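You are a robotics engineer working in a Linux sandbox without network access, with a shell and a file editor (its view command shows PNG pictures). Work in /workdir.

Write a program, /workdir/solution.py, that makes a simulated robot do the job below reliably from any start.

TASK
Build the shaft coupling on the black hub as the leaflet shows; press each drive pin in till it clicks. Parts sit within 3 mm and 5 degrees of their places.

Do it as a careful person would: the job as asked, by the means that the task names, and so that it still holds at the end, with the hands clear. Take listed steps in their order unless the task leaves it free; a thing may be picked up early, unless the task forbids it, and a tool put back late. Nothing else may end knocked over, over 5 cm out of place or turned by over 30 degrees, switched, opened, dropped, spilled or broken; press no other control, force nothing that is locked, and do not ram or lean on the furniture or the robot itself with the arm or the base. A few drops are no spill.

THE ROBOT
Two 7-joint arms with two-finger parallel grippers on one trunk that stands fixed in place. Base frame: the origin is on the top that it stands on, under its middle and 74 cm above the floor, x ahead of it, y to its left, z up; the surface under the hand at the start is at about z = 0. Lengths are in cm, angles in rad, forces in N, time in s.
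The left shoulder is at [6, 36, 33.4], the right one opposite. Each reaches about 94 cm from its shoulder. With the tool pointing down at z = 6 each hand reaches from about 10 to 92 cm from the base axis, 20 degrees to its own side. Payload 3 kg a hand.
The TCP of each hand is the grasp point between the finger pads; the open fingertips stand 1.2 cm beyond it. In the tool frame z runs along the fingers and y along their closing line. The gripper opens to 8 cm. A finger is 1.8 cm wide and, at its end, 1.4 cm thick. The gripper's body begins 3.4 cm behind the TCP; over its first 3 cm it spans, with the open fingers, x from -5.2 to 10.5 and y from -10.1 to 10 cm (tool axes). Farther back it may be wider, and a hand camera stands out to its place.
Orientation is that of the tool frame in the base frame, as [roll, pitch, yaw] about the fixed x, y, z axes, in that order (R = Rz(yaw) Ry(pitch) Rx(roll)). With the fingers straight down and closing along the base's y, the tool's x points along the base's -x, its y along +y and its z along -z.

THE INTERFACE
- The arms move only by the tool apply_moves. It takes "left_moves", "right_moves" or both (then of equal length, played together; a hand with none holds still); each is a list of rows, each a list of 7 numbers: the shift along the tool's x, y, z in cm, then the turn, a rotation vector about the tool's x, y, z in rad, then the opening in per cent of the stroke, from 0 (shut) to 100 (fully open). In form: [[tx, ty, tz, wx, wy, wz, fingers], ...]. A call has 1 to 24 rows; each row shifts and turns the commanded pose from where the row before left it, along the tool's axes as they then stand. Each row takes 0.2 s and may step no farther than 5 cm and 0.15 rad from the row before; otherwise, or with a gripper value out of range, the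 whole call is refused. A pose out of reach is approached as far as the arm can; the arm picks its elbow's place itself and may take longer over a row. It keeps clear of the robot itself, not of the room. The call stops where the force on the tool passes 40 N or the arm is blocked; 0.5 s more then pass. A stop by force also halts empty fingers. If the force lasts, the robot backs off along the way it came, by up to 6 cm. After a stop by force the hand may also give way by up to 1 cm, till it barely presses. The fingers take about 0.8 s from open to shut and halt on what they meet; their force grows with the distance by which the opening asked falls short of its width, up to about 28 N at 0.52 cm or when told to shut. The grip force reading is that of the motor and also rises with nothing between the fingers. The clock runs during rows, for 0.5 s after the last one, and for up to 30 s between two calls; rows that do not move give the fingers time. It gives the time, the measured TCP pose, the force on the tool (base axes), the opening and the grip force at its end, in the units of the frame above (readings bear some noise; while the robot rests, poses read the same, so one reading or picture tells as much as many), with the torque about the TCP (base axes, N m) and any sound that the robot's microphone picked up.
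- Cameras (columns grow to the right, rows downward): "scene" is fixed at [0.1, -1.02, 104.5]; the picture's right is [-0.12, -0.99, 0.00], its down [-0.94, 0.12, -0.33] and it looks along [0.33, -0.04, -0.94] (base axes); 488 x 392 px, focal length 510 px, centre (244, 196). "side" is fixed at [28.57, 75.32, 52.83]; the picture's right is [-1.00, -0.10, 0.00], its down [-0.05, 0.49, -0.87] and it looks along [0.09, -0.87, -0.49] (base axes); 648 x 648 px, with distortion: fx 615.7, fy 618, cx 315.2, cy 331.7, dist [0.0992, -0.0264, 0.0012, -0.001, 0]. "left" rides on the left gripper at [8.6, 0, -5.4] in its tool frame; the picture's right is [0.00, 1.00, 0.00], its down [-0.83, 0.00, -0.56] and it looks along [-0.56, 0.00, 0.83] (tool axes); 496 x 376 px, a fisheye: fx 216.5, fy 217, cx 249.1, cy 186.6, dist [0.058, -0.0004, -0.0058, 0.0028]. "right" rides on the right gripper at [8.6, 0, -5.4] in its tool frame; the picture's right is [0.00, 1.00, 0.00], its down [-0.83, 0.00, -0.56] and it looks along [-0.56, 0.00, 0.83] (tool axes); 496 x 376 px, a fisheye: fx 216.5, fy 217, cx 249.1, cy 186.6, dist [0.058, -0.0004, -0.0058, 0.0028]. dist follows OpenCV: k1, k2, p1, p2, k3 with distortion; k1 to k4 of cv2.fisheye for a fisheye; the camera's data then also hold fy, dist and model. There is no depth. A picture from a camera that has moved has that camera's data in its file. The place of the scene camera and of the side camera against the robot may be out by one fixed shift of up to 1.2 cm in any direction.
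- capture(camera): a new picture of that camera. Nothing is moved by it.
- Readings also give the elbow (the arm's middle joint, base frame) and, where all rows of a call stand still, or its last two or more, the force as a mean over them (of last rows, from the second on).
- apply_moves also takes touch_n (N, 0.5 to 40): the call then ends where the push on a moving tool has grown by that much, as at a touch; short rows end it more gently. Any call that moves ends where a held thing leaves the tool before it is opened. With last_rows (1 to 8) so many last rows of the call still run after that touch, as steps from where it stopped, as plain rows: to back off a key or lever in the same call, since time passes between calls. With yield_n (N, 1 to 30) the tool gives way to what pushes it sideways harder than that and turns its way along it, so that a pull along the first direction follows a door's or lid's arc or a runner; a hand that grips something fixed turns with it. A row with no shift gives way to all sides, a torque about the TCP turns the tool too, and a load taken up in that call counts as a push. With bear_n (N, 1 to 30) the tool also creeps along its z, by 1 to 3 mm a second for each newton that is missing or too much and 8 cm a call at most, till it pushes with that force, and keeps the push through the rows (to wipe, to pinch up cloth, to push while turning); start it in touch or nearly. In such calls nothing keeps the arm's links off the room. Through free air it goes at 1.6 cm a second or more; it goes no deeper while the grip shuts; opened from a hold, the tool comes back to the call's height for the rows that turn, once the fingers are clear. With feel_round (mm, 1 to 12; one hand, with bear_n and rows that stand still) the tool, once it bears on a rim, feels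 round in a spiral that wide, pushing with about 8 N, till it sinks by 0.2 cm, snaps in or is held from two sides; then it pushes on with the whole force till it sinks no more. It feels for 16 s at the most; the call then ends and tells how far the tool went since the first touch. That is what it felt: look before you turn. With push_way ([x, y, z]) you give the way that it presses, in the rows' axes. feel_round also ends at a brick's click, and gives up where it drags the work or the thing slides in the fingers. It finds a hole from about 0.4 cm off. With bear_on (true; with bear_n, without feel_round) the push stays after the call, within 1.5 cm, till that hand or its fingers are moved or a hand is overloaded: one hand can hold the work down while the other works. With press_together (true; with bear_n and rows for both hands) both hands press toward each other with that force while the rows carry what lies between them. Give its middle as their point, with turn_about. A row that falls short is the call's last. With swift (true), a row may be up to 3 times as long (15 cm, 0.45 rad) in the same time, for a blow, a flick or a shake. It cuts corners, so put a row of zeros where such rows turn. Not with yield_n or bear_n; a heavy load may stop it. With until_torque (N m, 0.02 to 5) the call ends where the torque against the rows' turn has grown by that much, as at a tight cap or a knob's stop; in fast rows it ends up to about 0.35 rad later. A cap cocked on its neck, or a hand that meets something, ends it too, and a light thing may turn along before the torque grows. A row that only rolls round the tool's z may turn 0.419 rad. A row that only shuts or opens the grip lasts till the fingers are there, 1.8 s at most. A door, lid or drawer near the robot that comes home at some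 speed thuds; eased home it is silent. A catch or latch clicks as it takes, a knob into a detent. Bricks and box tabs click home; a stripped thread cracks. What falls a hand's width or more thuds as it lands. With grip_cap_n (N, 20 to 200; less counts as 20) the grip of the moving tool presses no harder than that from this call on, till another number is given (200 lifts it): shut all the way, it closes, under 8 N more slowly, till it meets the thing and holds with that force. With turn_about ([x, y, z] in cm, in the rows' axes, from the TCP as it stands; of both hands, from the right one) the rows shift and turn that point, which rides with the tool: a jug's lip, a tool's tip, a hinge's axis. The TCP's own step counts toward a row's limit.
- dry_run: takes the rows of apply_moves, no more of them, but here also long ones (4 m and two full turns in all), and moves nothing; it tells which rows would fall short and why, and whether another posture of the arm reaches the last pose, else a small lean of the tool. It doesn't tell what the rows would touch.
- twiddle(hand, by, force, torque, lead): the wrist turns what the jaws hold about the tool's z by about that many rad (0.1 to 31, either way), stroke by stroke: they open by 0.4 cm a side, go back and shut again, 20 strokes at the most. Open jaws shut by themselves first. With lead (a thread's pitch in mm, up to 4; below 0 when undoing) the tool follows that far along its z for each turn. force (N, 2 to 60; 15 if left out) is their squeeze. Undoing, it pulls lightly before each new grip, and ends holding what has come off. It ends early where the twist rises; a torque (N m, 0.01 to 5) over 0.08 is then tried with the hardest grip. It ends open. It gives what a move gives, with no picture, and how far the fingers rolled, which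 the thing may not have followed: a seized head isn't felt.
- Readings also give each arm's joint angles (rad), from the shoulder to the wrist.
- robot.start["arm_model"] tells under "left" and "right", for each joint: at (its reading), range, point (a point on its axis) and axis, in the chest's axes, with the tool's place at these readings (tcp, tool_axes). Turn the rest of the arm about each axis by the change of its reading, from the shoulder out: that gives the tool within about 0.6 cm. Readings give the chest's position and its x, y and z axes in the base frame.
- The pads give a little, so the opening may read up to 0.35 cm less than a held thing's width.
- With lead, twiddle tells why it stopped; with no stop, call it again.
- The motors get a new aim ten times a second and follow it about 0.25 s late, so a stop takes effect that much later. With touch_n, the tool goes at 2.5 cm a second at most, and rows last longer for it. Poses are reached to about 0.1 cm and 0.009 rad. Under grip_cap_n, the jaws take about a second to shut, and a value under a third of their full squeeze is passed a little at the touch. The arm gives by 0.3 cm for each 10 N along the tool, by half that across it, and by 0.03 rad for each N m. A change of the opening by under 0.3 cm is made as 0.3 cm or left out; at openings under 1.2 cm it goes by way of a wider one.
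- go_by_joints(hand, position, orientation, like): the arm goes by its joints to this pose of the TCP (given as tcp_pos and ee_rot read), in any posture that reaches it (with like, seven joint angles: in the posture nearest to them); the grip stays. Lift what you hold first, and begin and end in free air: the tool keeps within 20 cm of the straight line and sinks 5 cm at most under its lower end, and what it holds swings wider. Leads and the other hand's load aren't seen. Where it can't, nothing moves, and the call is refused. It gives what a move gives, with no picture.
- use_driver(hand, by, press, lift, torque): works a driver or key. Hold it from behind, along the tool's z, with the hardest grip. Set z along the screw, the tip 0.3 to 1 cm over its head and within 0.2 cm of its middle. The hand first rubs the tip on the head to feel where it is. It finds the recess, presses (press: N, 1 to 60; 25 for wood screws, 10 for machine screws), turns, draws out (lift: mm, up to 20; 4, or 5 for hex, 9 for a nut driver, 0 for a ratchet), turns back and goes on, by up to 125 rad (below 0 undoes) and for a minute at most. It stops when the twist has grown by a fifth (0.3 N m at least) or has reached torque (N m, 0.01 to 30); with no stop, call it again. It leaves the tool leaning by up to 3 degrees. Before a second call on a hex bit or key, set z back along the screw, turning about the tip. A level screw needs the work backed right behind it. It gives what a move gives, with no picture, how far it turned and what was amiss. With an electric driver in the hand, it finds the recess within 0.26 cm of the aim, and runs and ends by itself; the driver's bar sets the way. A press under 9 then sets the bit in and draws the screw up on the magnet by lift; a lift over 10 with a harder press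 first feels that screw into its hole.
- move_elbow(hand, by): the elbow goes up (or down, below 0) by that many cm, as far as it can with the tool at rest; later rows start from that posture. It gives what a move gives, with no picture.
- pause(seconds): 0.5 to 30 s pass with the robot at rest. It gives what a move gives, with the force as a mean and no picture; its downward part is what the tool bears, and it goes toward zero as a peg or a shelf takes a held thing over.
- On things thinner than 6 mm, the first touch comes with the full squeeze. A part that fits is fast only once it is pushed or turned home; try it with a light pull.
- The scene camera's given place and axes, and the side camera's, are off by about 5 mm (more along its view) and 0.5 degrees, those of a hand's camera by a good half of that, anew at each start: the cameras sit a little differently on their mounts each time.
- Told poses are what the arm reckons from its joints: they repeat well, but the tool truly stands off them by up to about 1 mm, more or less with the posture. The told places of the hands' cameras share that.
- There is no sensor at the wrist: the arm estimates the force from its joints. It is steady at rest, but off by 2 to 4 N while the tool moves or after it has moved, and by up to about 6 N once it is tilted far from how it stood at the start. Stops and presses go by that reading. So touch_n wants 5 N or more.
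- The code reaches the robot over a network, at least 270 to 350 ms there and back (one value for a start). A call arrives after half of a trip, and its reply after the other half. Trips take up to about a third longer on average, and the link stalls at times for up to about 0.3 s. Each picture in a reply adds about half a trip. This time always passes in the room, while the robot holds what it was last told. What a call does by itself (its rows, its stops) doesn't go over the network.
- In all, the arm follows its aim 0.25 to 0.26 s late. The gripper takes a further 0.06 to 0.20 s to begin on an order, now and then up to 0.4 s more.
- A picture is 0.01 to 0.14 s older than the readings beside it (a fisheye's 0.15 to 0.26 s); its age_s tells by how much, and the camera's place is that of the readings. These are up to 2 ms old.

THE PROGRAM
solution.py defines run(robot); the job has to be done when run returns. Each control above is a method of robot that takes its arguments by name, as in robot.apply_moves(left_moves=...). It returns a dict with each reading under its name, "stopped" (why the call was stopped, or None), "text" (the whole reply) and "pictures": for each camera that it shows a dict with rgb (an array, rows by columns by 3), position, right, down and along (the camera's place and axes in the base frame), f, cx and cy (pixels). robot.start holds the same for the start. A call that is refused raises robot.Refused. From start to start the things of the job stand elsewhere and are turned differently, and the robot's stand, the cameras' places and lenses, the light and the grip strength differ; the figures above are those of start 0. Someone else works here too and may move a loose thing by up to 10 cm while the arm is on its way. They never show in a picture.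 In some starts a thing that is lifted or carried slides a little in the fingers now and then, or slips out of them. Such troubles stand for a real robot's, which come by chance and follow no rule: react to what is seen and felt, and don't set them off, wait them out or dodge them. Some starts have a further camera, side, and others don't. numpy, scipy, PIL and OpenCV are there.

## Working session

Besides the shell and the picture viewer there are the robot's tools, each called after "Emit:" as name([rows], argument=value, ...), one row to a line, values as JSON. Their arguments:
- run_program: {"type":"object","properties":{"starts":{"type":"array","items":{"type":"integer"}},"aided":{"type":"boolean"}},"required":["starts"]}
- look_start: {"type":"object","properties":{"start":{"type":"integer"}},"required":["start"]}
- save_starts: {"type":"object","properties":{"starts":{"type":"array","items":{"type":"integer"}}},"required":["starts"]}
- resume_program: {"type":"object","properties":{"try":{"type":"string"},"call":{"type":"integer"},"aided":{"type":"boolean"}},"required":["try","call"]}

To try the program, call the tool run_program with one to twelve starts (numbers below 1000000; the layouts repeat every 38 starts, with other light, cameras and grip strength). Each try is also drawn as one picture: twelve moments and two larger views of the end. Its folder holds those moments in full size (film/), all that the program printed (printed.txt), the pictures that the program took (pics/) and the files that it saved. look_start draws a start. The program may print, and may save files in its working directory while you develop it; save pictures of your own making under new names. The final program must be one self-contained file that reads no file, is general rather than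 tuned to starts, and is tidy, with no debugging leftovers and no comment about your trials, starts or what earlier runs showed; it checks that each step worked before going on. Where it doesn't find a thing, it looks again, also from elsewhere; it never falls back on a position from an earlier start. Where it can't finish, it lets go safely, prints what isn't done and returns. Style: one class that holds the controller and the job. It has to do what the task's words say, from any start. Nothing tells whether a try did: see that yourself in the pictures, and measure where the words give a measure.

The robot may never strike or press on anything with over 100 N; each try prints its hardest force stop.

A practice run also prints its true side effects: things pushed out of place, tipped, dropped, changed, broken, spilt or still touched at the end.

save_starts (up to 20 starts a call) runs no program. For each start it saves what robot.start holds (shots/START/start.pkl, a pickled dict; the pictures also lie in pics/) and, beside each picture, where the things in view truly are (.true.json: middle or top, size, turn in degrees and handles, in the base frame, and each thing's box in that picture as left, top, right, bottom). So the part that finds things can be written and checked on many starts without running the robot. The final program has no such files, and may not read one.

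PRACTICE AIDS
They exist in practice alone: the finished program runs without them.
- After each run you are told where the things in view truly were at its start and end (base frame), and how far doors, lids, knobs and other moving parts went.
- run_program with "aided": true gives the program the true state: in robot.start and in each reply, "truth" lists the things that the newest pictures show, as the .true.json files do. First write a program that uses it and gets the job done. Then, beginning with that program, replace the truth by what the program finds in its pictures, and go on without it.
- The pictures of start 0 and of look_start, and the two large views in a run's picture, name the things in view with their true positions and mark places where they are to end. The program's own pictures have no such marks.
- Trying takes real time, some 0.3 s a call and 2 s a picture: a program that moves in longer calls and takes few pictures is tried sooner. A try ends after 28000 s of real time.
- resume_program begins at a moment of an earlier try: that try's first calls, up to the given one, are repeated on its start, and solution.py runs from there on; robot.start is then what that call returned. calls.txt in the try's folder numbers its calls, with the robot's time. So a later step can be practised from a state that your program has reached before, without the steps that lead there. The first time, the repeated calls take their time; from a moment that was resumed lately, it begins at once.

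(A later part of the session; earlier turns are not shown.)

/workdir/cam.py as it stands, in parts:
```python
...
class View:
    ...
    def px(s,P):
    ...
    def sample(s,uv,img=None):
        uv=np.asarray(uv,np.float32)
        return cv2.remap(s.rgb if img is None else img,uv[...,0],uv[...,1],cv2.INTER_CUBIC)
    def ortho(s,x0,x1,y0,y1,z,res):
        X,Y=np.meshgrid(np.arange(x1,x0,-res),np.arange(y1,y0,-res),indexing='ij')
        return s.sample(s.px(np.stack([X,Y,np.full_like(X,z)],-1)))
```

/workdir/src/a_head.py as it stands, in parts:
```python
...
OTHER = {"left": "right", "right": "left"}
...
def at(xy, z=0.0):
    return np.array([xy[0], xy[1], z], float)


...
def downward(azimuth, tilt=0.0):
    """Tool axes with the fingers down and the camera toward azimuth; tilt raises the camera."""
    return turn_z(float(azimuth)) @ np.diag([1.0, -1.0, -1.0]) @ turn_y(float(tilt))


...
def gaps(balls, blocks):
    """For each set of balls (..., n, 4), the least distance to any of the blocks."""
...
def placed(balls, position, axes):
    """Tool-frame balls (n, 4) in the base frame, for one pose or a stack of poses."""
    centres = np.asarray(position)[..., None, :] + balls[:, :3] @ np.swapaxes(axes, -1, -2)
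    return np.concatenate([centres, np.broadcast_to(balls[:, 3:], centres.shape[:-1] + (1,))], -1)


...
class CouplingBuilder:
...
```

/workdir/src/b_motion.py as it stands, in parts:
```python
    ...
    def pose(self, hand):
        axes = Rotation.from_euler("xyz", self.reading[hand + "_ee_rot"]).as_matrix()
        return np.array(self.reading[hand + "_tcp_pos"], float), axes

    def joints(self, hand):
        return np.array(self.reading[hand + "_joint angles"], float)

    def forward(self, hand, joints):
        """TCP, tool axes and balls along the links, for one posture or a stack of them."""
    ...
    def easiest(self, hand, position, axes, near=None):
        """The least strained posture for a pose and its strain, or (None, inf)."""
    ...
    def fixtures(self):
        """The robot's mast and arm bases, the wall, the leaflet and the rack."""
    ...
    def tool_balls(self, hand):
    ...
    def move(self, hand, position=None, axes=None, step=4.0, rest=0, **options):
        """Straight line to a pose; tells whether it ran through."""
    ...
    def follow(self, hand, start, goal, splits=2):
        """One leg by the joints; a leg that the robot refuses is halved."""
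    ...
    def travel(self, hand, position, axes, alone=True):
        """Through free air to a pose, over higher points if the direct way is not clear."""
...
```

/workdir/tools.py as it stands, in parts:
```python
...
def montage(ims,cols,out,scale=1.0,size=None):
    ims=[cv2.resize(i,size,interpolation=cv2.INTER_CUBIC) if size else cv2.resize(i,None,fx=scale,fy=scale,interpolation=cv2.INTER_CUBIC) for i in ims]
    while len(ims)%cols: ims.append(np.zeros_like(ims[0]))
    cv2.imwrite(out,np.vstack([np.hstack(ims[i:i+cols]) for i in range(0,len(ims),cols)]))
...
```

Emit:
run_program(starts=[2,3,9,10], aided=true)

```text
start 2: the program ran to its end; ended at 122 s after 76 calls; force stops 0; side effects: none; picture: runs/010_start2/film.png
truly, at the start (base frame, cm): driving hub middle [31.7, -9.2, 2.7], turned 89.0 degrees; brass collar middle [32.6, 33.3, 0.4], turned 124.0 degrees; rubber buffer middle [27.7, 11.4, 1.0], turned 174.0 degrees; brass collar middle [31.2, 24.9, 0.4], turned -43.0 degrees; rubber buffer middle [11.0, -18.2, 1.0], turned 119.0 degrees; brass collar middle [39.4, -21.1, 0.4], turned 21.0 degrees; rubber buffer middle [33.0, -19.6, 1.0], turned 37.0 degrees; brass collar middle [19.1, 17.2, 0.4], turned -107.0 degrees; rubber buffer middle [21.2, -10.5, 1.0], turned -68.0 degrees; brass collar middle [12.6, -4.0, 0.4], turned 156.0 degrees; rubber buffer middle [24.2, -36.7, 1.0], turned -115.0 degrees; brass collar middle [55.2, 16.3, 0.4], turned -153.0 degrees; rubber buffer middle [53.8, 2.4, 1.0], turned -180.0 degrees; nylon spacer middle [45.2, -3.7, 0.5], turned -19.0 degrees; driven hub middle [42.2, -36.5, 2.3], turned -78.0 degrees; drive pin middle [41.8, 2.5, 0.7], turned -155.0 degrees
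truly, at the end (base frame, cm): driving hub middle [31.7, -9.2, 2.7], turned 89.0 degrees; brass collar middle [32.6, 33.3, 0.4], turned 124.0 degrees; rubber buffer middle [27.7, 11.4, 1.0], turned 174.0 degrees; brass collar middle [31.2, 24.9, 0.4], turned -43.0 degrees; rubber buffer middle [11.0, -18.2, 1.0], turned 119.0 degrees; brass collar middle [39.4, -21.1, 0.4], turned 21.0 degrees; rubber buffer middle [33.0, -19.6, 1.0], turned 37.0 degrees; brass collar middle [19.1, 17.2, 0.4], turned -107.0 degrees; rubber buffer middle [21.2, -10.5, 1.0], turned -68.0 degrees; brass collar middle [12.6, -4.0, 0.4], turned 156.0 degrees; rubber buffer middle [24.2, -36.7, 1.0], turned -115.0 degrees; brass collar middle [55.2, 16.3, 0.4], turned -153.0 degrees; rubber buffer middle [53.8, 2.4, 1.0], turned -180.0 degrees; nylon spacer middle [45.2, -3.7, 0.5], turned -19.0 degrees; driven hub middle [42.2, -36.5, 2.3], turned -78.0 degrees; drive pin middle [41.8, 2.5, 0.7], turned -155.0 degrees
the right arm finds no way to [20. 19. 31.]
the left arm finds no way to [ 38. -36.  13.]

start 3: the program ran to its end; ended at 118 s after 75 calls; force stops 0; side effects: none; picture: runs/010_start3/film.png
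truly, at the start (base frame, cm): driving hub middle [14.8, 1.9, 2.7], turned -167.0 degrees; brass collar middle [26.4, 5.3, 0.4], turned 146.0 degrees; rubber buffer middle [23.0, 14.9, 1.0], turned -174.0 degrees; brass collar middle [22.9, 24.0, 0.4], turned 43.0 degrees; rubber buffer middle [45.3, -22.0, 1.0], turned 10.0 degrees; brass collar middle [48.4, 25.1, 0.4], turned -17.0 degrees; rubber buffer middle [28.8, -3.1, 1.0], turned 85.0 degrees; brass collar middle [53.1, 10.6, 0.4], turned -104.0 degrees; rubber buffer middle [49.2, -14.7, 1.0], turned 71.0 degrees; brass collar middle [30.1, 34.3, 0.4], turned -14.0 degrees; rubber buffer middle [36.7, -10.4, 1.0], turned -148.0 degrees; brass collar middle [28.1, 14.7, 0.4], turned -76.0 degrees; rubber buffer middle [25.3, -20.3, 1.0], turned -97.0 degrees; nylon spacer middle [45.1, -4.9, 0.5], turned 88.0 degrees; driven hub middle [28.8, -37.3, 2.3], turned 179.0 degrees; drive pin middle [36.2, 38.1, 0.7], turned 143.0 degrees
truly, at the end (base frame, cm): driving hub middle [14.8, 1.9, 2.7], turned -167.0 degrees; brass collar middle [26.4, 5.3, 0.4], turned 146.0 degrees; rubber buffer middle [23.0, 14.9, 1.0], turned -174.0 degrees; brass collar middle [22.9, 24.0, 0.4], turned 43.0 degrees; rubber buffer middle [45.3, -22.0, 1.0], turned 10.0 degrees; brass collar middle [48.4, 25.1, 0.4], turned -17.0 degrees; rubber buffer middle [28.8, -3.1, 1.0], turned 85.0 degrees; brass collar middle [53.1, 10.6, 0.4], turned -104.0 degrees; rubber buffer middle [49.2, -14.7, 1.0], turned 71.0 degrees; brass collar middle [30.1, 34.3, 0.4], turned -14.0 degrees; rubber buffer middle [36.7, -10.4, 1.0], turned -148.0 degrees; brass collar middle [28.1, 14.7, 0.4], turned -76.0 degrees; rubber buffer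 middle [25.3, -20.3, 1.0], turned -97.0 degrees; nylon spacer middle [45.1, -4.9, 0.5], turned 88.0 degrees; driven hub middle [28.8, -37.3, 2.3], turned 179.0 degrees; drive pin middle [36.2, 38.1, 0.7], turned 143.0 degrees
the right arm finds no way to [20. 19. 31.]

start 9: the program ran to its end; ended at 131 s after 87 calls; force stops 0; side effects: none; picture: runs/010_start9/film.png
truly, at the start (base frame, cm): driving hub middle [16.6, 19.1, 2.7], turned 114.0 degrees; brass collar middle [21.5, -1.9, 0.4], turned -170.0 degrees; rubber buffer middle [24.6, -19.1, 1.0], turned 10.0 degrees; brass collar middle [42.7, -9.0, 0.4], turned -53.0 degrees; rubber buffer middle [13.4, -11.4, 1.0], turned 51.0 degrees; brass collar middle [28.5, -1.3, 0.4], turned -13.0 degrees; rubber buffer middle [39.5, -4.1, 1.0], turned 154.0 degrees; brass collar middle [44.8, -2.7, 0.4], turned 9.0 degrees; rubber buffer middle [10.1, -18.3, 1.0], turned -156.0 degrees; brass collar middle [56.7, 36.6, 0.4], turned -127.0 degrees; rubber buffer middle [24.3, -29.8, 1.0], turned -178.0 degrees; brass collar middle [50.9, 6.3, 0.4], turned 26.0 degrees; rubber buffer middle [33.7, -5.1, 1.0], turned 160.0 degrees; nylon spacer middle [50.9, -7.6, 0.5], turned -157.0 degrees; driven hub middle [43.2, -20.4, 2.3], turned 12.0 degrees; drive pin middle [38.2, 2.8, 0.7], turned 152.0 degrees
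truly, at the end (base frame, cm): driving hub middle [16.6, 19.1, 2.7], turned 114.0 degrees; brass collar middle [21.5, -1.9, 0.4], turned -170.0 degrees; rubber buffer middle [24.6, -19.1, 1.0], turned 10.0 degrees; brass collar middle [42.7, -9.0, 0.4], turned -53.0 degrees; rubber buffer middle [13.4, -11.4, 1.0], turned 51.0 degrees; brass collar middle [28.5, -1.3, 0.4], turned -13.0 degrees; rubber buffer middle [39.5, -4.1, 1.0], turned 154.0 degrees; brass collar middle [44.8, -2.7, 0.4], turned 9.0 degrees; rubber buffer middle [10.1, -18.3, 1.0], turned -156.0 degrees; brass collar middle [56.7, 36.6, 0.4], turned -127.0 degrees; rubber buffer middle [24.3, -29.8, 1.0], turned -178.0 degrees; brass collar middle [50.9, 6.3, 0.4], turned 26.0 degrees; rubber buffer middle [33.7, -5.1, 1.0], turned 160.0 degrees; nylon spacer middle [50.9, -7.6, 0.5], turned -157.0 degrees; driven hub middle [43.2, -20.4, 2.3], turned 12.0 degrees; drive pin middle [38.2, 2.8, 0.7], turned 152.0 degrees
the right arm finds no way to [20. 19. 31.]
the right arm finds no way to [22. 19. 26.]

start 10: the program ran to its end; ended at 110 s after 67 calls; force stops 0; side effects: none; picture: runs/010_start10/film.png
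truly, at the start (base frame, cm): driving hub middle [32.9, 0.2, 2.7], turned -88.0 degrees; brass collar middle [34.9, -10.5, 0.4], turned 175.0 degrees; rubber buffer middle [30.3, 12.8, 1.0], turned -9.0 degrees; brass collar middle [35.9, 10.5, 0.4], turned 143.0 degrees; rubber buffer middle [45.9, 8.9, 1.0], turned -162.0 degrees; brass collar middle [40.0, 38.7, 0.4], turned 22.0 degrees; rubber buffer middle [22.8, -2.5, 1.0], turned -76.0 degrees; brass collar middle [13.8, 24.2, 0.4], turned -129.0 degrees; rubber buffer middle [12.5, -20.9, 1.0], turned 79.0 degrees; brass collar middle [57.1, 36.4, 0.4], turned -46.0 degrees; rubber buffer middle [29.5, -21.8, 1.0], turned -2.0 degrees; brass collar middle [49.7, 15.3, 0.4], turned 112.0 degrees; rubber buffer middle [20.9, -16.9, 1.0], turned 54.0 degrees; nylon spacer middle [17.0, 4.0, 0.5], turned -167.0 degrees; driven hub middle [46.7, -17.3, 2.3], turned -71.0 degrees; drive pin middle [41.2, 29.4, 0.7], turned 172.0 degrees
truly, at the end (base frame, cm): driving hub middle [32.9, 0.2, 2.7], turned -88.0 degrees; brass collar middle [34.9, -10.5, 0.4], turned 175.0 degrees; rubber buffer middle [30.3, 12.8, 1.0], turned -9.0 degrees; brass collar middle [35.9, 10.5, 0.4], turned 143.0 degrees; rubber buffer middle [45.9, 8.9, 1.0], turned -162.0 degrees; brass collar middle [40.0, 38.7, 0.4], turned 22.0 degrees; rubber buffer middle [22.8, -2.5, 1.0], turned -76.0 degrees; brass collar middle [13.8, 24.2, 0.4], turned -129.0 degrees; rubber buffer middle [12.5, -20.9, 1.0], turned 79.0 degrees; brass collar middle [57.1, 36.4, 0.4], turned -46.0 degrees; rubber buffer middle [29.5, -21.8, 1.0], turned -2.0 degrees; brass collar middle [49.7, 15.3, 0.4], turned 112.0 degrees; rubber buffer middle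 [20.9, -16.9, 1.0], turned 54.0 degrees; nylon spacer middle [17.0, 4.0, 0.5], turned -167.0 degrees; driven hub middle [46.7, -17.3, 2.3], turned -71.0 degrees; drive pin middle [41.2, 29.4, 0.7], turned 172.0 degrees
the right arm finds no way to [20. 19. 31.]
the right arm finds no way to [37. 32.  6.]
```

```bash
cd /workdir; cat runs/010_start9/out.txt; ls runs
```

```text
(20, -14) right 0.57 [ 1.01 -0.35  0.01  2.47 -0.01  1.58 -0.03] 7.4
(45, -14) right 0.48 [ 0.46  0.16 -0.08  1.89  0.21  1.61  0.33] 10.0
(58, -40) right 0.6 [-0.39  0.26  0.12  1.77  0.34  1.52  0.69] 16.3
(30, -42) right 0.28 [-0.35 -0.42  0.    2.52  0.09  1.57  0.15] 19.1
(20, 14) right 0.53 [ 1.15  0.16 -0.01  1.75 -0.07  1.63 -0.03] 50.8
(45, 14) right 0.67 [ 1.06  0.85 -0.02  0.82 -0.27  1.94 -0.57] 53.6
(58, 40) left 0.9 [-0.4   0.26  0.14  1.78  0.34  1.52  0.7 ] 60.9
(30, 42) left 0.28 [-0.35 -0.41 -0.    2.52  0.09  1.58  0.15] 63.7
hub left 5 2.3 [ 1.39 -0.96 -0.89  2.96 -0.81  1.09 -1.09] 68.0
hub left 5 2.28 [-0.12 -0.96  0.89  2.96  0.8   1.08 -0.96] 74.5
hub left 5 2.3 [ 1.35 -0.93 -0.86  2.96 -0.77  1.05  1.48] 81.8
hub left 0 0.87 [ 1.04 -0.68 -0.03  2.9  -0.01  1.42  0.02] 85.5
hub right 0 0.0 [ 1.38  0.26  0.    2.18 -0.01  0.7   1.31] 95.6
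hub right 0 0.01 [ 1.26  0.27  0.12  2.17 -0.06  0.7   0.04] 101.2
hub right 0 0.0 [ 1.36  0.26  0.02  2.17 -0.01  0.7  -1.3 ] 104.5
hub right 2 0.01 [ 1.13  0.2  -0.04  1.8  -0.    1.53  0.06] 114.6
003_start0
004_start0
005_start0
006_start0
007_start1
007_start2
007_start3
007_start4
007_start5
007_start6
007_start7
007_start8
008_start0
009_start0
010_start10
010_start2
010_start3
010_start9
```

```bash
cd /workdir; awk '{printf "%s:%s:%s | ", $1,$2,substr($0,index($0,$4),60)}' runs/010_start10/calls.txt; echo; cat runs/010_start10/out.txt
```

```text
1:1.1:apply_moves | 2:2.6:apply_moves | 3:5.0:go_by_joints | 4:7.5:go_by_joints | 5:7.8:capture | 6:10.9:go_by_joints | 7:11.2:capture | 8:13.6:go_by_joints | 9:16.6:go_by_joints | 10:17.9:go_by_joints | 11:18.2:capture | 12:20.6:go_by_joints | 13:21.0:capture | 14:24.0:go_by_joints | 15:26.8:go_by_joints | 16:29.6:go_by_joints | 17:32.0:go_by_joints | 18:33.7:go_by_joints | 19:37.4:go_by_joints | 20:40.4:go_by_joints | 21:42.2:go_by_joints | 22:45.7:go_by_joints | 23:47.7:go_by_joints | 24:51.9:go_by_joints | 25:54.9:go_by_joints | 26:56.7:go_by_joints | 27:60.3:go_by_joints | 28:60.7:capture | 29:64.5:go_by_joints | 30:67.6:go_by_joints | 31:68.0:capture | 32:71.2:go_by_joints | 33:71.5:capture | 34:74.8:go_by_joints | 35:76.3:go_by_joints | 36:76.7:capture | 37:79.7:go_by_joints | 38:80.0:capture | 39:83.3:go_by_joints | 40:83.7:capture | 41:86.6:go_by_joints | 42:87.0:capture | 43:88.8:go_by_joints | 44:91.2:go_by_joints | 45:92.5:go_by_joints | 46:96.1:go_by_joints | 47:97.7:go_by_joints | 48:98.0:capture | 49:102.5:go_by_joints | 50:102.8:capture | 51:105.8:go_by_joints | 52:106.2:capture | 53:109.6:go_by_joints | 54:110.0:capture | 
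(20, -14) right 0.57 [ 1.01 -0.36  0.01  2.47 -0.01  1.58 -0.03] 7.5
(45, -14) right 0.48 [ 0.47  0.16 -0.09  1.9   0.21  1.61  0.33] 10.9
(58, -40) right 0.6 [-0.39  0.26  0.12  1.77  0.35  1.52  0.69] 17.9
(30, -42) right 0.28 [-0.35 -0.41  0.    2.52  0.09  1.58  0.14] 20.6
(20, 14) right 0.53 [ 1.14  0.16  0.    1.75 -0.08  1.63 -0.03] 56.7
(45, 14) right 0.67 [ 1.05  0.85 -0.01  0.82 -0.28  1.95 -0.57] 60.3
(58, 40) left 0.9 [-0.38  0.26  0.11  1.78  0.35  1.52  0.69] 67.6
(30, 42) left 0.28 [-0.35 -0.41 -0.    2.52  0.09  1.58  0.15] 71.2
hub left 0 0.09 [ 0.91 -0.01  0.02  2.57  0.    0.59 -1.3 ] 76.3
hub left 0 1.13 [ 1.78 -0.02 -0.85  2.57 -0.03  0.58  0.02] 79.7
hub left 0 0.2 [ 0.92 -0.01  0.01  2.57 -0.    0.58  1.3 ] 83.3
hub left 0 0.1 [ 0.69  0.12  0.24  2.13 -0.02  1.4   0.02] 86.6
hub right 0 0.67 [ 0.18 -0.01  0.75  2.56  0.01  0.59  1.29] 97.7
hub right 0 1.88 [ 1.99 -0.   -1.06  2.56 -0.    0.59  0.  ] 102.5
hub right 0 0.18 [ 1.92 -0.01 -0.99  2.56 -0.01  0.59 -1.29] 105.8
hub right 0 0.09 [ 0.66  0.13  0.28  2.12 -0.03  1.4   0.02] 109.6
```

```bash
cd /workdir; cat > proxy.py <<'EOF'


import pickle, time, traceback
class Proxy:
    def __init__(s,robot):
        s._r=robot; s.start=robot.start; s.Refused=robot.Refused; s.out=open('out.txt','w',buffering=1); s.n=0; s.truth=robot.start.get('truth'); s.b=None
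    def note(s,*a): print(*a,file=s.out)
    def __getattr__(s,name):
        def f(**k):
            import sys
            fr=sys._getframe(1); who=[]
            while fr and fr.f_code.co_name not in('run','build'):
                if fr.f_code.co_name[0]!='<': who.append(fr.f_code.co_name)
                fr=fr.f_back
            who='/'.join(who[::-1])
            h=k.get('hand') or k.get('camera') or ('left' if 'left_moves' in k else 'right')
            try: r=getattr(s._r,name)(**k)
            except s.Refused as e:
                s.note('   REFUSED',who,h,np.round(k.get('position',0),1),np.round(k.get('like',0),2),str(e)[:150]); raise
            s.n+=1; s.truth=r.get('truth',s.truth)
            if name=='capture': s.note(s.n,who,h,'PIC'); return r
            ex=[l[:170] for l in r['text'].split('\n') if not l.startswith(('left_','right_','chest','time','left joints','right joints','stops so','head pan'))]
            if name=='dry_run': s.note(s.n,who,h,ex); return r
            s.note(s.n,r['time_s'],who,h[0],r[h+'_tcp_pos'],'F',r[h+'_contact_force'],'w',r[h+'_width'],r[h+'_grip_force'],*([np.round(r[h+'_joint angles'],1)] if name=='go_by_joints' else []),*ex,s.inhand(r,h))
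            return r
        return f
    def inhand(s,r,h):
        if not s.truth or not s.b or not s.b.arms[h].load: return ''
        p=np.array(r[h+'_tcp_pos']); R=Rotation.from_euler('xyz',r[h+'_ee_rot']).as_matrix()
        t=min(s.truth,key=lambda t:np.linalg.norm(t['centre']-p))
        return f"<{t['name'][-6:]} {np.round(R.T@(t['centre']-p),2)} {t['tilt']}>" if np.linalg.norm(t['centre']-p)<4 else ''
EOF
cat > exp.py <<'EOF'
def run(robot):
    robot=Proxy(robot); b=CouplingBuilder(robot)
    for h in OTHER: b.move(h,at(b.pose(h)[0],40))
    b.travel('right',at((30,5),20),downward(-2.1))
    rng=np.random.default_rng(0); L=[]
    while len(L)<220:
        z=rng.choice([1.4,6,14,30]); p=np.array([rng.uniform(2,30),rng.uniform(-25,48),z]); R=downward(rng.uniform(-3.14,3.14))
        q,s=b.easiest('right',p,R)
        if s>4: continue
        links=b.forward('right',q)[2]
        B=np.concatenate([placed(b.tool_balls('right'),p,R),links[2:]])
        g=[float(gaps(B,[k])) for k in b.fixtures()]
        if not -2<min(g)<7: continue
        p0,R0=b.arms['right'].aim
        r=robot.dry_run(right_moves=[[*(R0.T@(p-p0)).tolist(),*Rotation.from_matrix(R0.T@R).as_rotvec().tolist(),100]])
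        L.append((p,R,q,g,r['text']))
    pickle.dump(L,open('log.pkl','wb'))
    for p,R in ((at((20,19),31),downward(-1.9,.55)),(at((37,32),6),downward(-2,.55))):
        try: b.follow('right',b.joints('right'),b.easiest('right',p,R)[0],0)
        except RuntimeError: pass
EOF
cat src/a_head.py src/b_motion.py proxy.py exp.py > solution.py
```

```text
(no output)
```

Emit:
run_program(starts=[0])

```text
start 0: the program crashed; ended at 93 s after 227 calls; force stops 0; side effects: none; picture: runs/011_start0/film.png
truly, at the start (base frame, cm): driving hub middle [27.9, -8.6, 2.7], turned 179.0 degrees; brass collar middle [58.8, 23.9, 0.4], turned -175.0 degrees; rubber buffer middle [33.0, -21.9, 1.0], turned 19.0 degrees; brass collar middle [18.8, 7.5, 0.4], turned -16.0 degrees; rubber buffer middle [49.8, -15.9, 1.0], turned -127.0 degrees; brass collar middle [44.7, -28.4, 0.4], turned 44.0 degrees; rubber buffer middle [28.2, -20.0, 1.0], turned -169.0 degrees; brass collar middle [44.2, 10.5, 0.4], turned -134.0 degrees; rubber buffer middle [13.5, -20.5, 1.0], turned -105.0 degrees; brass collar middle [42.5, 28.2, 0.4], turned 177.0 degrees; rubber buffer middle [23.1, -28.8, 1.0], turned 177.0 degrees; brass collar middle [17.1, 16.1, 0.4], turned 65.0 degrees; rubber buffer middle [37.7, -18.9, 1.0], turned 92.0 degrees; nylon spacer middle [51.7, -5.0, 0.5], turned 2.0 degrees; driven hub middle [38.9, -42.5, 2.3], turned -101.0 degrees; drive pin middle [41.8, -2.5, 0.7], turned -170.0 degrees
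truly, at the end (base frame, cm): driving hub middle [27.9, -8.6, 2.7], turned 179.0 degrees; brass collar middle [58.8, 23.9, 0.4], turned -175.0 degrees; rubber buffer middle [33.0, -21.9, 1.0], turned 19.0 degrees; brass collar middle [18.8, 7.5, 0.4], turned -16.0 degrees; rubber buffer middle [49.8, -15.9, 1.0], turned -127.0 degrees; brass collar middle [44.7, -28.4, 0.4], turned 44.0 degrees; rubber buffer middle [28.2, -20.0, 1.0], turned -169.0 degrees; brass collar middle [44.2, 10.5, 0.4], turned -134.0 degrees; rubber buffer middle [13.5, -20.5, 1.0], turned -105.0 degrees; brass collar middle [42.5, 28.2, 0.4], turned 177.0 degrees; rubber buffer middle [23.1, -28.8, 1.0], turned 177.0 degrees; brass collar middle [17.1, 16.1, 0.4], turned 65.0 degrees; rubber buffer middle [37.7, -18.9, 1.0], turned 92.0 degrees; nylon spacer middle [51.7, -5.0, 0.5], turned 2.0 degrees; driven hub middle [38.9, -42.5, 2.3], turned -101.0 degrees; drive pin middle [41.8, -2.5, 0.7], turned -170.0 degrees
Traceback (most recent call last):
  File "solution.py", line 354, in run
    try: b.follow('right',b.joints('right'),b.easiest('right',p,R)[0],0)
         ~~~~~~~~^^^^^^^^^^^^^^^^^^^^^^^^^^^^^^^^^^^^^^^^^^^^^^^^^^^^^^^
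  File "solution.py", line 259, in follow
    position, axes, _ = self.forward(hand, goal)
                        ~~~~~~~~~~~~^^^^^^^^^^^^
  File "solution.py", line 134, in forward
    q = np.moveaxis(np.asarray(joints) * arm.signs, -1, 0)
                    ~~~~~~~~~~~~~~~~~~~^~~~~~~~~~~
TypeError: unsupported operand type(s) for *: 'NoneType' and 'float'
```

```bash
cd /workdir; head -12 runs/011_start0/out.txt | cut -c1-400; tail -2 runs/011_start0/out.txt; python3 - <<'EOF'
import pickle,numpy as np,re,collections
L=pickle.load(open('runs/011_start0/log.pkl','rb'))
C=collections.defaultdict(list)
for p,R,q,g,t in L:
    t=re.sub(r'-?[\d.]+','#',t)
    C[t[:300]].append((int(np.argmin(g)),round(min(g),1)))
for t,v in C.items():
    print(repr(t)); 
    for k in sorted(set(a for a,_ in v)): print('   ',k,sorted(b for a,b in v if a==k))
EOF
```

```text
1 1.5 move l [65.57, 8.83, 40.08] F [-0.8, 1.1, 0.4] w 8.0 0.2 
2 3.2 move r [46.28, -34.16, 40.05] F [0.1, -0.1, -1.8] w 8.0 0.0 
3 6.0 travel/park/travel/follow l [39.95, 54.04, 42.03] F [0.5, -0.3, 0.9] w 8.0 0.0 [-0.6 -0.6  0.1  2.4  0.   1.3 -0.2] 
4 7.3 travel/follow r [46.3, -34.18, 45.96] F [-0.3, -0.1, -0.5] w 8.0 0.1 [ 0.  -0.5  0.   2.2  0.   1.4  0. ] 
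5 11.4 travel/follow r [29.96, 5.04, 25.99] F [0.9, -0.2, -0.8] w 8.0 0.0 [ 1.9 -0.2 -0.8  2.4 -0.2  0.9  0.1] 
6 12.8 travel/follow r [29.98, 4.99, 19.99] F [0.2, -0.8, 0.2] w 8.0 0.2 [ 2.1 -0.  -1.1  2.5 -0.   0.7  0. ] 
7  right ['right hand would fall short: row 1 (row 1: the arm would meet the other arm; short by 11.1 cm and 0.82 rad; no clear posture reaches the last pose from here; it does with']
8  right ['every row is in reach']
9  right ["right hand would fall short: row 1 (row 1: the arm would meet the robot's body; short by 0.6 cm and 0.07 rad; no clear posture reaches the last pose from here; it does wi"]
10  right ['every row is in reach']
11  right ['every row is in reach']
12  right ['every row is in reach']
226  right ['right hand would fall short: row 1 (row 1: the arm would meet the other arm; short by 8.6 cm and 0.768 rad; another posture of the arm reaches the last pose)']
   REFUSED follow right [20. 19. 31.] [1.23 0.45 0.1  1.47 0.   1.78 0.09] it found no way there; nothing moved
'right hand would fall short: row # (row #: the arm would meet the other arm; short by # cm and # rad; no clear posture reaches the last pose from here; it does with the tool turned by [#, #, #] rad about the base axes)'
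    2 [0.9]
    5 [-1.9]
    6 [-1.9, -1.4, -1.1, -0.7, -0.6, -0.3, 0.0, 0.1, 0.3, 0.3, 0.4, 0.7, 0.7, 1.0, 1.9, 2.3, 2.6, 2.9, 3.1, 5.2, 5.3, 5.3, 5.5]
'every row is in reach'
    0 [0.9]
    1 [-1.9, -1.8, -0.9, -0.6, 0.0, 0.0, 0.2, 0.5, 0.6, 0.8, 0.9, 1.1, 1.5, 1.8, 2.1, 2.6, 2.8, 3.4, 3.5, 3.6, 4.4, 5.8, 5.9, 5.9, 6.2, 6.3, 6.5, 6.8]
    2 [-1.4, -1.2, -0.5, -0.0, 0.1, 0.2, 0.5, 0.8, 1.2, 1.5, 1.8, 1.8, 3.2, 3.5, 3.8, 3.9, 4.7, 5.3, 5.5, 6.0, 6.6]
    5 [0.6, 0.9, 1.6, 1.9, 2.2, 2.3, 2.4, 2.9, 3.0, 3.4, 3.7, 3.9, 4.4, 4.7, 5.6, 6.0, 6.0, 6.2, 6.4, 6.6, 6.6]
    6 [0.4, 2.3, 2.3, 3.3, 3.5, 3.6, 3.7, 4.0, 4.1, 4.5, 4.9, 4.9, 5.7, 5.7, 6.6]
    7 [2.0, 5.4]
    8 [0.4, 0.5, 0.5, 0.6, 0.6, 0.7, 1.0, 1.1, 1.2, 1.2, 1.3, 1.3, 1.5, 1.5, 1.6, 1.8, 1.8, 1.9, 1.9, 1.9, 2.0, 2.0, 2.0, 2.0, 2.1, 2.3, 2.3, 2.4, 2.4, 2.6, 2.7, 2.8, 2.9, 2.9, 3.1, 3.2, 3.2, 3.2, 3.2, 3.2, 3.2, 3.2, 3.3, 3.3, 3.3, 3.4, 3.4, 3.5, 3.6, 3.6, 3.7, 3.8, 4.0, 4.3, 4.3, 4.4, 4.4, 4.8, 4.8, 4.9, 5.1, 5.3, 5.9, 6.1, 6.3, 6.4, 6.5, 6.6, 6.9]
"right hand would fall short: row # (row #: the arm would meet the robot's body; short by # cm and # rad; no clear posture reaches the last pose from here; it does with the tool turned by [#, #, #] rad about the base axes)"
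    1 [-1.5]
    2 [-1.9, -1.1, 5.1]
    5 [-1.6, -1.5, -1.4, -0.8, -0.5, -0.1, 0.0, 0.2]
    7 [-0.8, -0.3, -0.1]
'right hand would fall short: row # (row #: the arm would meet the other arm; short by # cm and # rad; no clear posture reaches the last pose from here)'
    6 [-1.7, -1.6, -1.2, -0.3, 0.1, 1.4]
"right hand would fall short: row # (row #: the arm would meet the robot's body; short by # cm and # rad; another posture of the arm reaches the last pose)"
    0 [0.0, 0.9]
    2 [-1.1, -1.1, 1.7, 5.2]
    5 [1.6]
    8 [2.2, 2.9, 5.0]
'right hand would fall short: row # (row #: the arm would meet the other arm; short by # cm and # rad; another posture of the arm reaches the last pose)'
    5 [0.3, 5.9]
    6 [4.3, 4.5, 5.0]
'right hand would fall short: row # (row #: joint #, # at its end (# is at the shoulder); short by # cm and # rad; another posture of the arm reaches the last pose)'
    7 [3.1]
    8 [0.6]
```

```bash
cd /workdir; cat > t.py <<'EOF'
from cam import *; from tools import *
L=pickle.load(open('runs/010_start10/log.pkl','rb'))
print([(l['tag'],l['hand']) for l in L])
ims=[bgr(l['pic']) for l in L][:12]
montage(ims,4,'v/a.png')
print({k:v for k,v in L[0]['pic'].items() if k!='rgb'})
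EOF
python3 t.py
```

```text
[('survey', 'right'), ('survey', 'right'), ('survey', 'right'), ('survey', 'right'), ('survey', 'right'), ('survey', 'left'), ('survey', 'left'), ('hub', 'left'), ('hub', 'left'), ('hub', 'left'), ('hub', 'left'), ('hub', 'right'), ('hub', 'right'), ('hub', 'right'), ('hub', 'right')]
{'position': array([ 20.14, -14.05,  39.99]), 'right': array([-0.8671,  0.4981,  0.0019]), 'down': array([0.4976, 0.8661, 0.0475]), 'along': array([ 0.022 ,  0.0422, -0.9988]), 'f': 216.5, 'cx': 249.1, 'cy': 186.6, 'fy': 217.0, 'dist': array([ 0.058 , -0.0004, -0.0058,  0.0028]), 'model': 'fisheye', 'age_s': 0.202}
```

View /workdir/v/a.png

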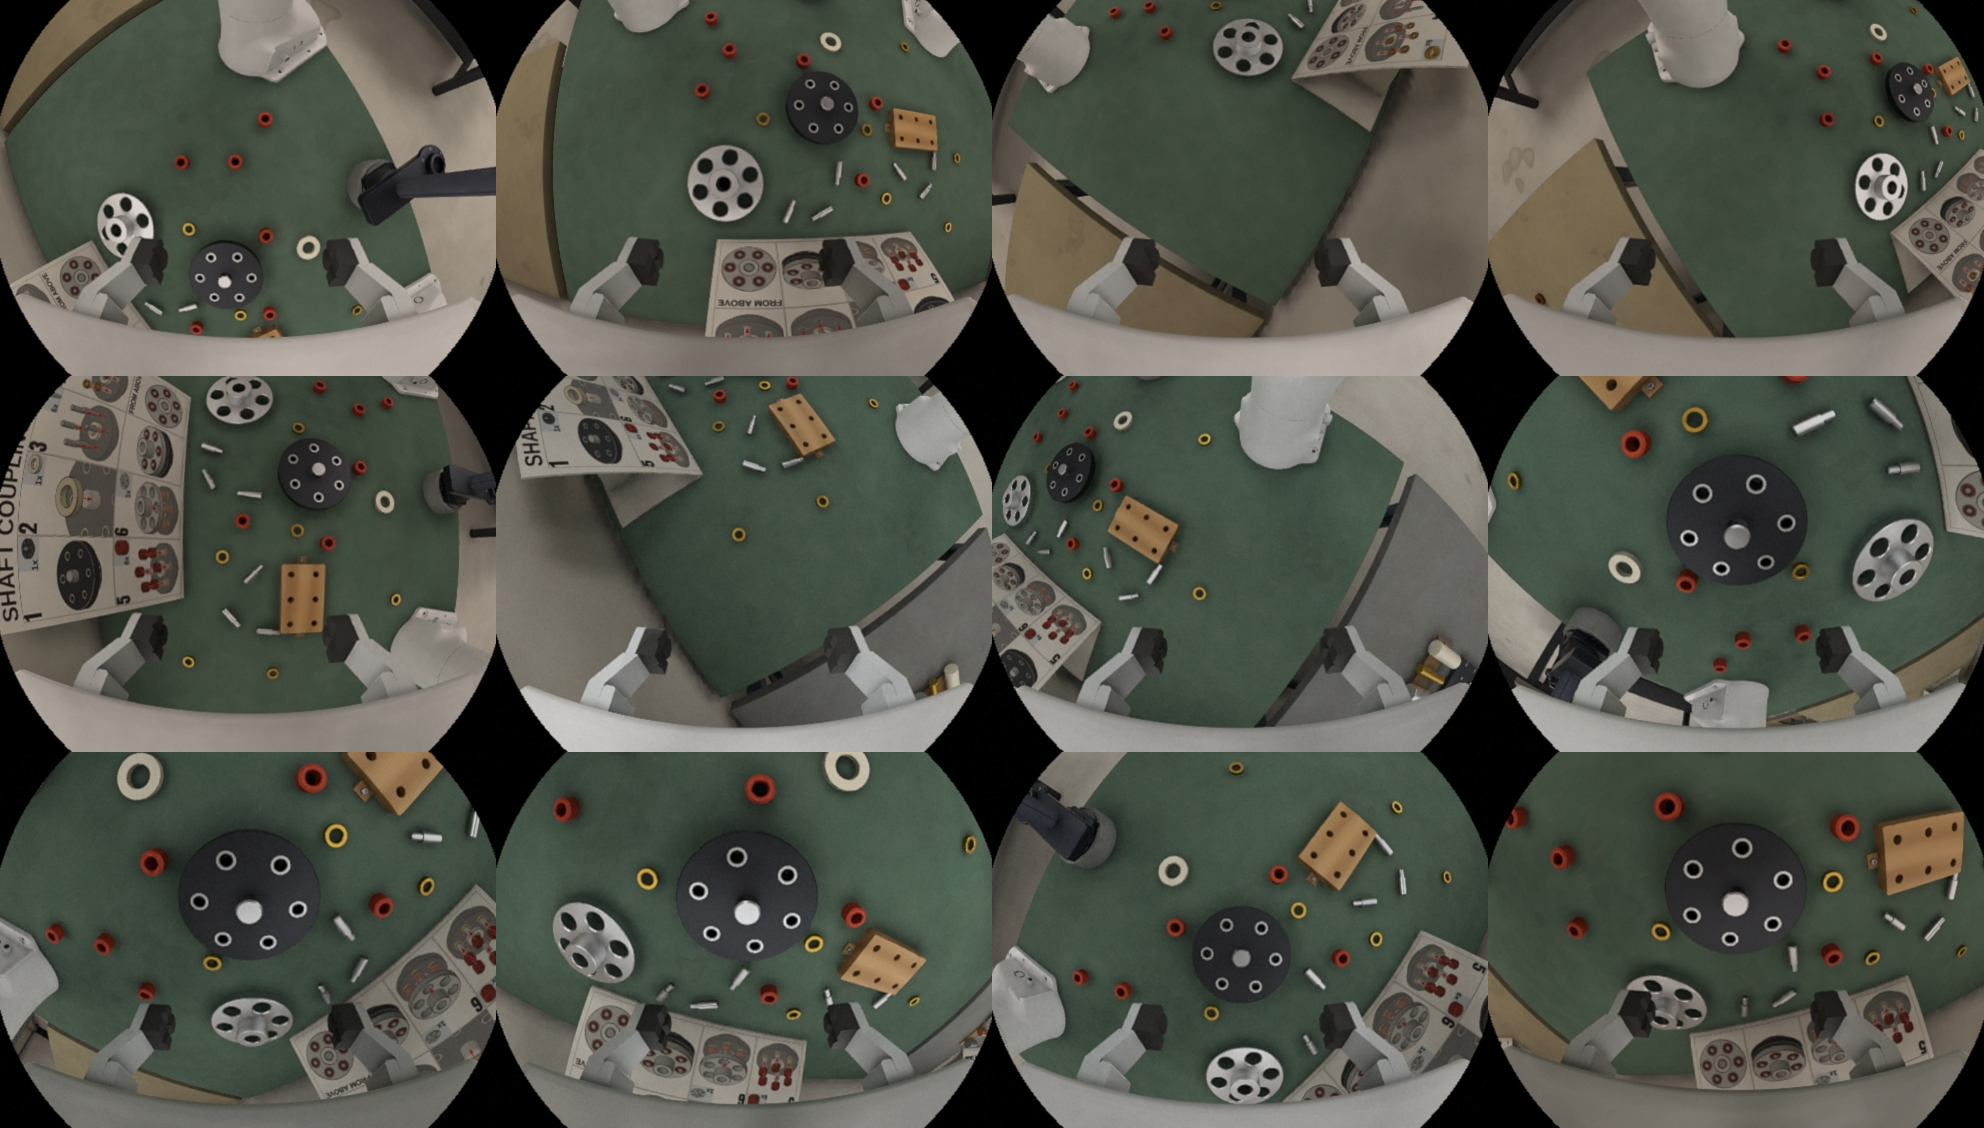

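```bash
cd /workdir; cat > t.py <<'EOF'
from cam import *; from tools import *
import json,glob,collections
np.set_printoptions(precision=2,suppress=True,linewidth=150)
S=collections.defaultdict(list)
def items():
    for i in range(40):
        s=pickle.load(open(f'shots/{i}/start.pkl','rb'))
        for c in ('left','right','side','scene'):
            if c in s['pictures']: yield c,s['pictures'][c],json.load(open(f'shots/{i}/pics/000_{c}.true.json'))['things']
    for f in glob.glob('runs/010*/log.pkl'):
        for l in pickle.load(open(f,'rb')): yield 'h',l['pic'],l['truth']
for c,pic,T in items():
    v=View(pic); g=np.stack(np.meshgrid(np.arange(5,72,1.5),np.arange(-55,55,1.5),[0]),-1).reshape(-1,3).astype(float)
    u=v.px(g); ok=(u>5).all(1)&(u<np.array(v.rgb.shape[1::-1])-5).all(1)
    col=v.sample(u[ok][None])[0]+1; gr=np.log(col[:,1]/np.sqrt(col[:,0]*col[:,2]))
    tab=np.median(col[(gr>0.15)&(col[:,1]>25)],0); S['table'+c[0]].append(np.r_[np.log(tab[0]/tab[1]),np.log(tab[2]/tab[1]),tab[1]/100])
    if c in('side','scene'): continue
    tt=col[(gr>0.15)&(col[:,1]>25)]/tab; S['tablepix']+=list(np.c_[np.log(tt[:,0]/tt[:,1]),np.log(tt[:,2]/tt[:,1]),np.log(tt[:,1])])
    for t in T:
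        C=np.array(t['centre']); n=t['name']
        if np.linalg.norm(C-v.p)>48: continue
        r,z={'brass collar':(.97,.8),'rubber buffer':(1.02,2),'nylon spacer':(1.75,.9),'driven hub':(6.4,1.75),'driving hub':(3,3.8),'drive pin':(0,.7)}[n]
        uu=v.px(np.array([C[0],C[1],z])); 
        if uu[1]>230 or uu[1]<15: continue
        x0,y0,x1,y1=t['box']; P=v.rgb[y0:y1+1,x0:x1+1].reshape(-1,3)+1; P=P/tab
        F=np.c_[np.log(P[:,0]/P[:,1]),np.log(P[:,2]/P[:,1]),np.log(P[:,1])]
        k=np.argsort(-(F[:,0]*(1 if n!='driving hub' else -F[:,2])*(P[:,1] if n in('drive pin','nylon spacer','driven hub') else 1)))[:max(3,len(F)//(4 if 'hub' in n or 'spacer' in n else 7))]
        S[n].append(np.median(F[k],0))
for n,v in S.items(): print(n,len(v),*[np.percentile(np.array(v)[:,k],[0.5,5,50,95,99.5]) for k in range(3)])
EOF
python3 t.py
```

```text
/workdir/t.py:15: RuntimeWarning: invalid value encountered in log
  col=v.sample(u[ok][None])[0]+1; gr=np.log(col[:,1]/np.sqrt(col[:,0]*col[:,2]))
/workdir/t.py:15: RuntimeWarning: invalid value encountered in sqrt
  col=v.sample(u[ok][None])[0]+1; gr=np.log(col[:,1]/np.sqrt(col[:,0]*col[:,2]))
numpy/_core/fromnumeric.py:3860: RuntimeWarning: Mean of empty slice.
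  return _methods._mean(a, axis=axis, dtype=dtype,
numpy/_core/_methods.py:136: RuntimeWarning: invalid value encountered in divide
  ret = um.true_divide(
Traceback (most recent call last):
  File "/workdir/t.py", line 25, in <module>
    x0,y0,x1,y1=t['box']; P=v.rgb[y0:y1+1,x0:x1+1].reshape(-1,3)+1; P=P/tab
                ~^^^^^^^
KeyError: 'box'
```

```bash
cd /workdir; sed -i "s/        x0,y0,x1,y1=t\['box'\]; P=/        cc=v.px(np.array([C[0],C[1],z])+np.array([[a,b,0] for a in (-1,1) for b in (-1,1)])*(t['size'][0]\/2 if r else 1.5)); x0,y0=cc.min(0).astype(int); x1,y1=cc.max(0).astype(int)\n        if x0<0 or y0<0 or x1>495 or np.hypot(*(uu-v.c))>225: continue\n        P=/; s/col=v.sample(u\[ok\]\[None\])\[0\]+1/col=v.sample(u[ok][None])[0].clip(0)+1/" t.py; sed -i 's/^    tab=np.median/    if ((gr>0.15)\&(col[:,1]>25)).sum()<20: print(c,"few",np.percentile(gr,90)); continue\n    tab=np.median/' t.py; python3 t.py 2>&1 | tail -20
```

```text
tablel 40 [-0.24 -0.24 -0.2  -0.14 -0.12] [-0.22 -0.22 -0.17 -0.12 -0.1 ] [0.79 0.85 1.   1.23 1.25]
tablepix 163797 [-0.05 -0.03  0.    0.03  0.34] [-0.45 -0.02  0.    0.02  0.04] [-0.86 -0.26  0.    0.11  0.18]
brass collar 249 [0.32 0.36 0.4  0.45 0.54] [-3.07 -2.46 -0.73 -0.53 -0.47] [-1.1  -0.77 -0.13  0.26  0.38]
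nylon spacer 61 [0.14 0.22 0.24 0.25 0.25] [0.05 0.05 0.06 0.08 0.17] [0.52 0.67 0.73 0.82 0.85]
tabler 40 [-0.28 -0.26 -0.21 -0.15 -0.13] [-0.23 -0.22 -0.17 -0.11 -0.09] [0.78 0.78 1.   1.17 1.58]
rubber buffer 203 [1.17 1.31 1.65 2.06 2.39] [-1.18 -0.97 -0.53 -0.26 -0.18] [-2.83 -2.46 -1.93 -1.34 -1.1 ]
driven hub 42 [0.15 0.19 0.21 0.22 0.23] [0.14 0.14 0.15 0.17 0.18] [0.47 0.48 0.67 0.87 0.92]
drive pin 42 [0.15 0.18 0.2  0.23 0.32] [-0.    0.15  0.16  0.17  0.17] [0.43 0.5  0.7  0.81 0.86]
tables 80 [-0.29 -0.25 -0.2  -0.13 -0.09] [-0.25 -0.22 -0.16 -0.11 -0.09] [0.83 0.89 1.07 1.27 1.36]
tableh 64 [-0.28 -0.27 -0.2  -0.15 -0.14] [-0.22 -0.21 -0.17 -0.15 -0.14] [0.72 0.75 0.98 1.09 1.13]
driving hub 35 [0.17 0.18 0.19 0.21 0.22] [0.21 0.21 0.23 0.24 0.24] [-0.87 -0.86 -0.76 -0.49 -0.4 ]
```

```bash
cd /workdir; cat > t.py <<'EOF'
from cam import *; from tools import *
L=pickle.load(open('runs/010_start10/log.pkl','rb'))
print(L[1]['pic']['rgb'][100,120:124],L[1]['pic']['rgb'][360,240], L[1]['pic']['rgb'].dtype)
ims=[]
for i,(x,y) in ((4,(42,15)),(1,(42,-3)),(7,(42,3))):
    v=View(L[i]['pic']); o=v.ortho(x-16,x+16,y-20,y+20,.7,.085).clip(0)+4
    o=cv2.GaussianBlur(o,(0,0),1.2)
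    tab=np.median(o.reshape(-1,3),0); n=o/tab
    u=np.log(n[...,0]/n[...,1]); w=np.log(n[...,2]/n[...,1])
    g=lambda a:cv2.cvtColor(a.clip(0,255).astype(np.uint8),cv2.COLOR_GRAY2BGR)
    ims+=[o[...,::-1].clip(0,255).astype(np.uint8),g(60+u*500),g(128+w*400),g(60+(n[...,0]+n[...,2]-2*n[...,1])*300)]
montage(ims,4,'v/a.png')
EOF
python3 t.py
```

```text
[[68 79 64]
 [67 78 62]
 [68 78 63]
 [69 79 65]] [123 116 109] uint8
```

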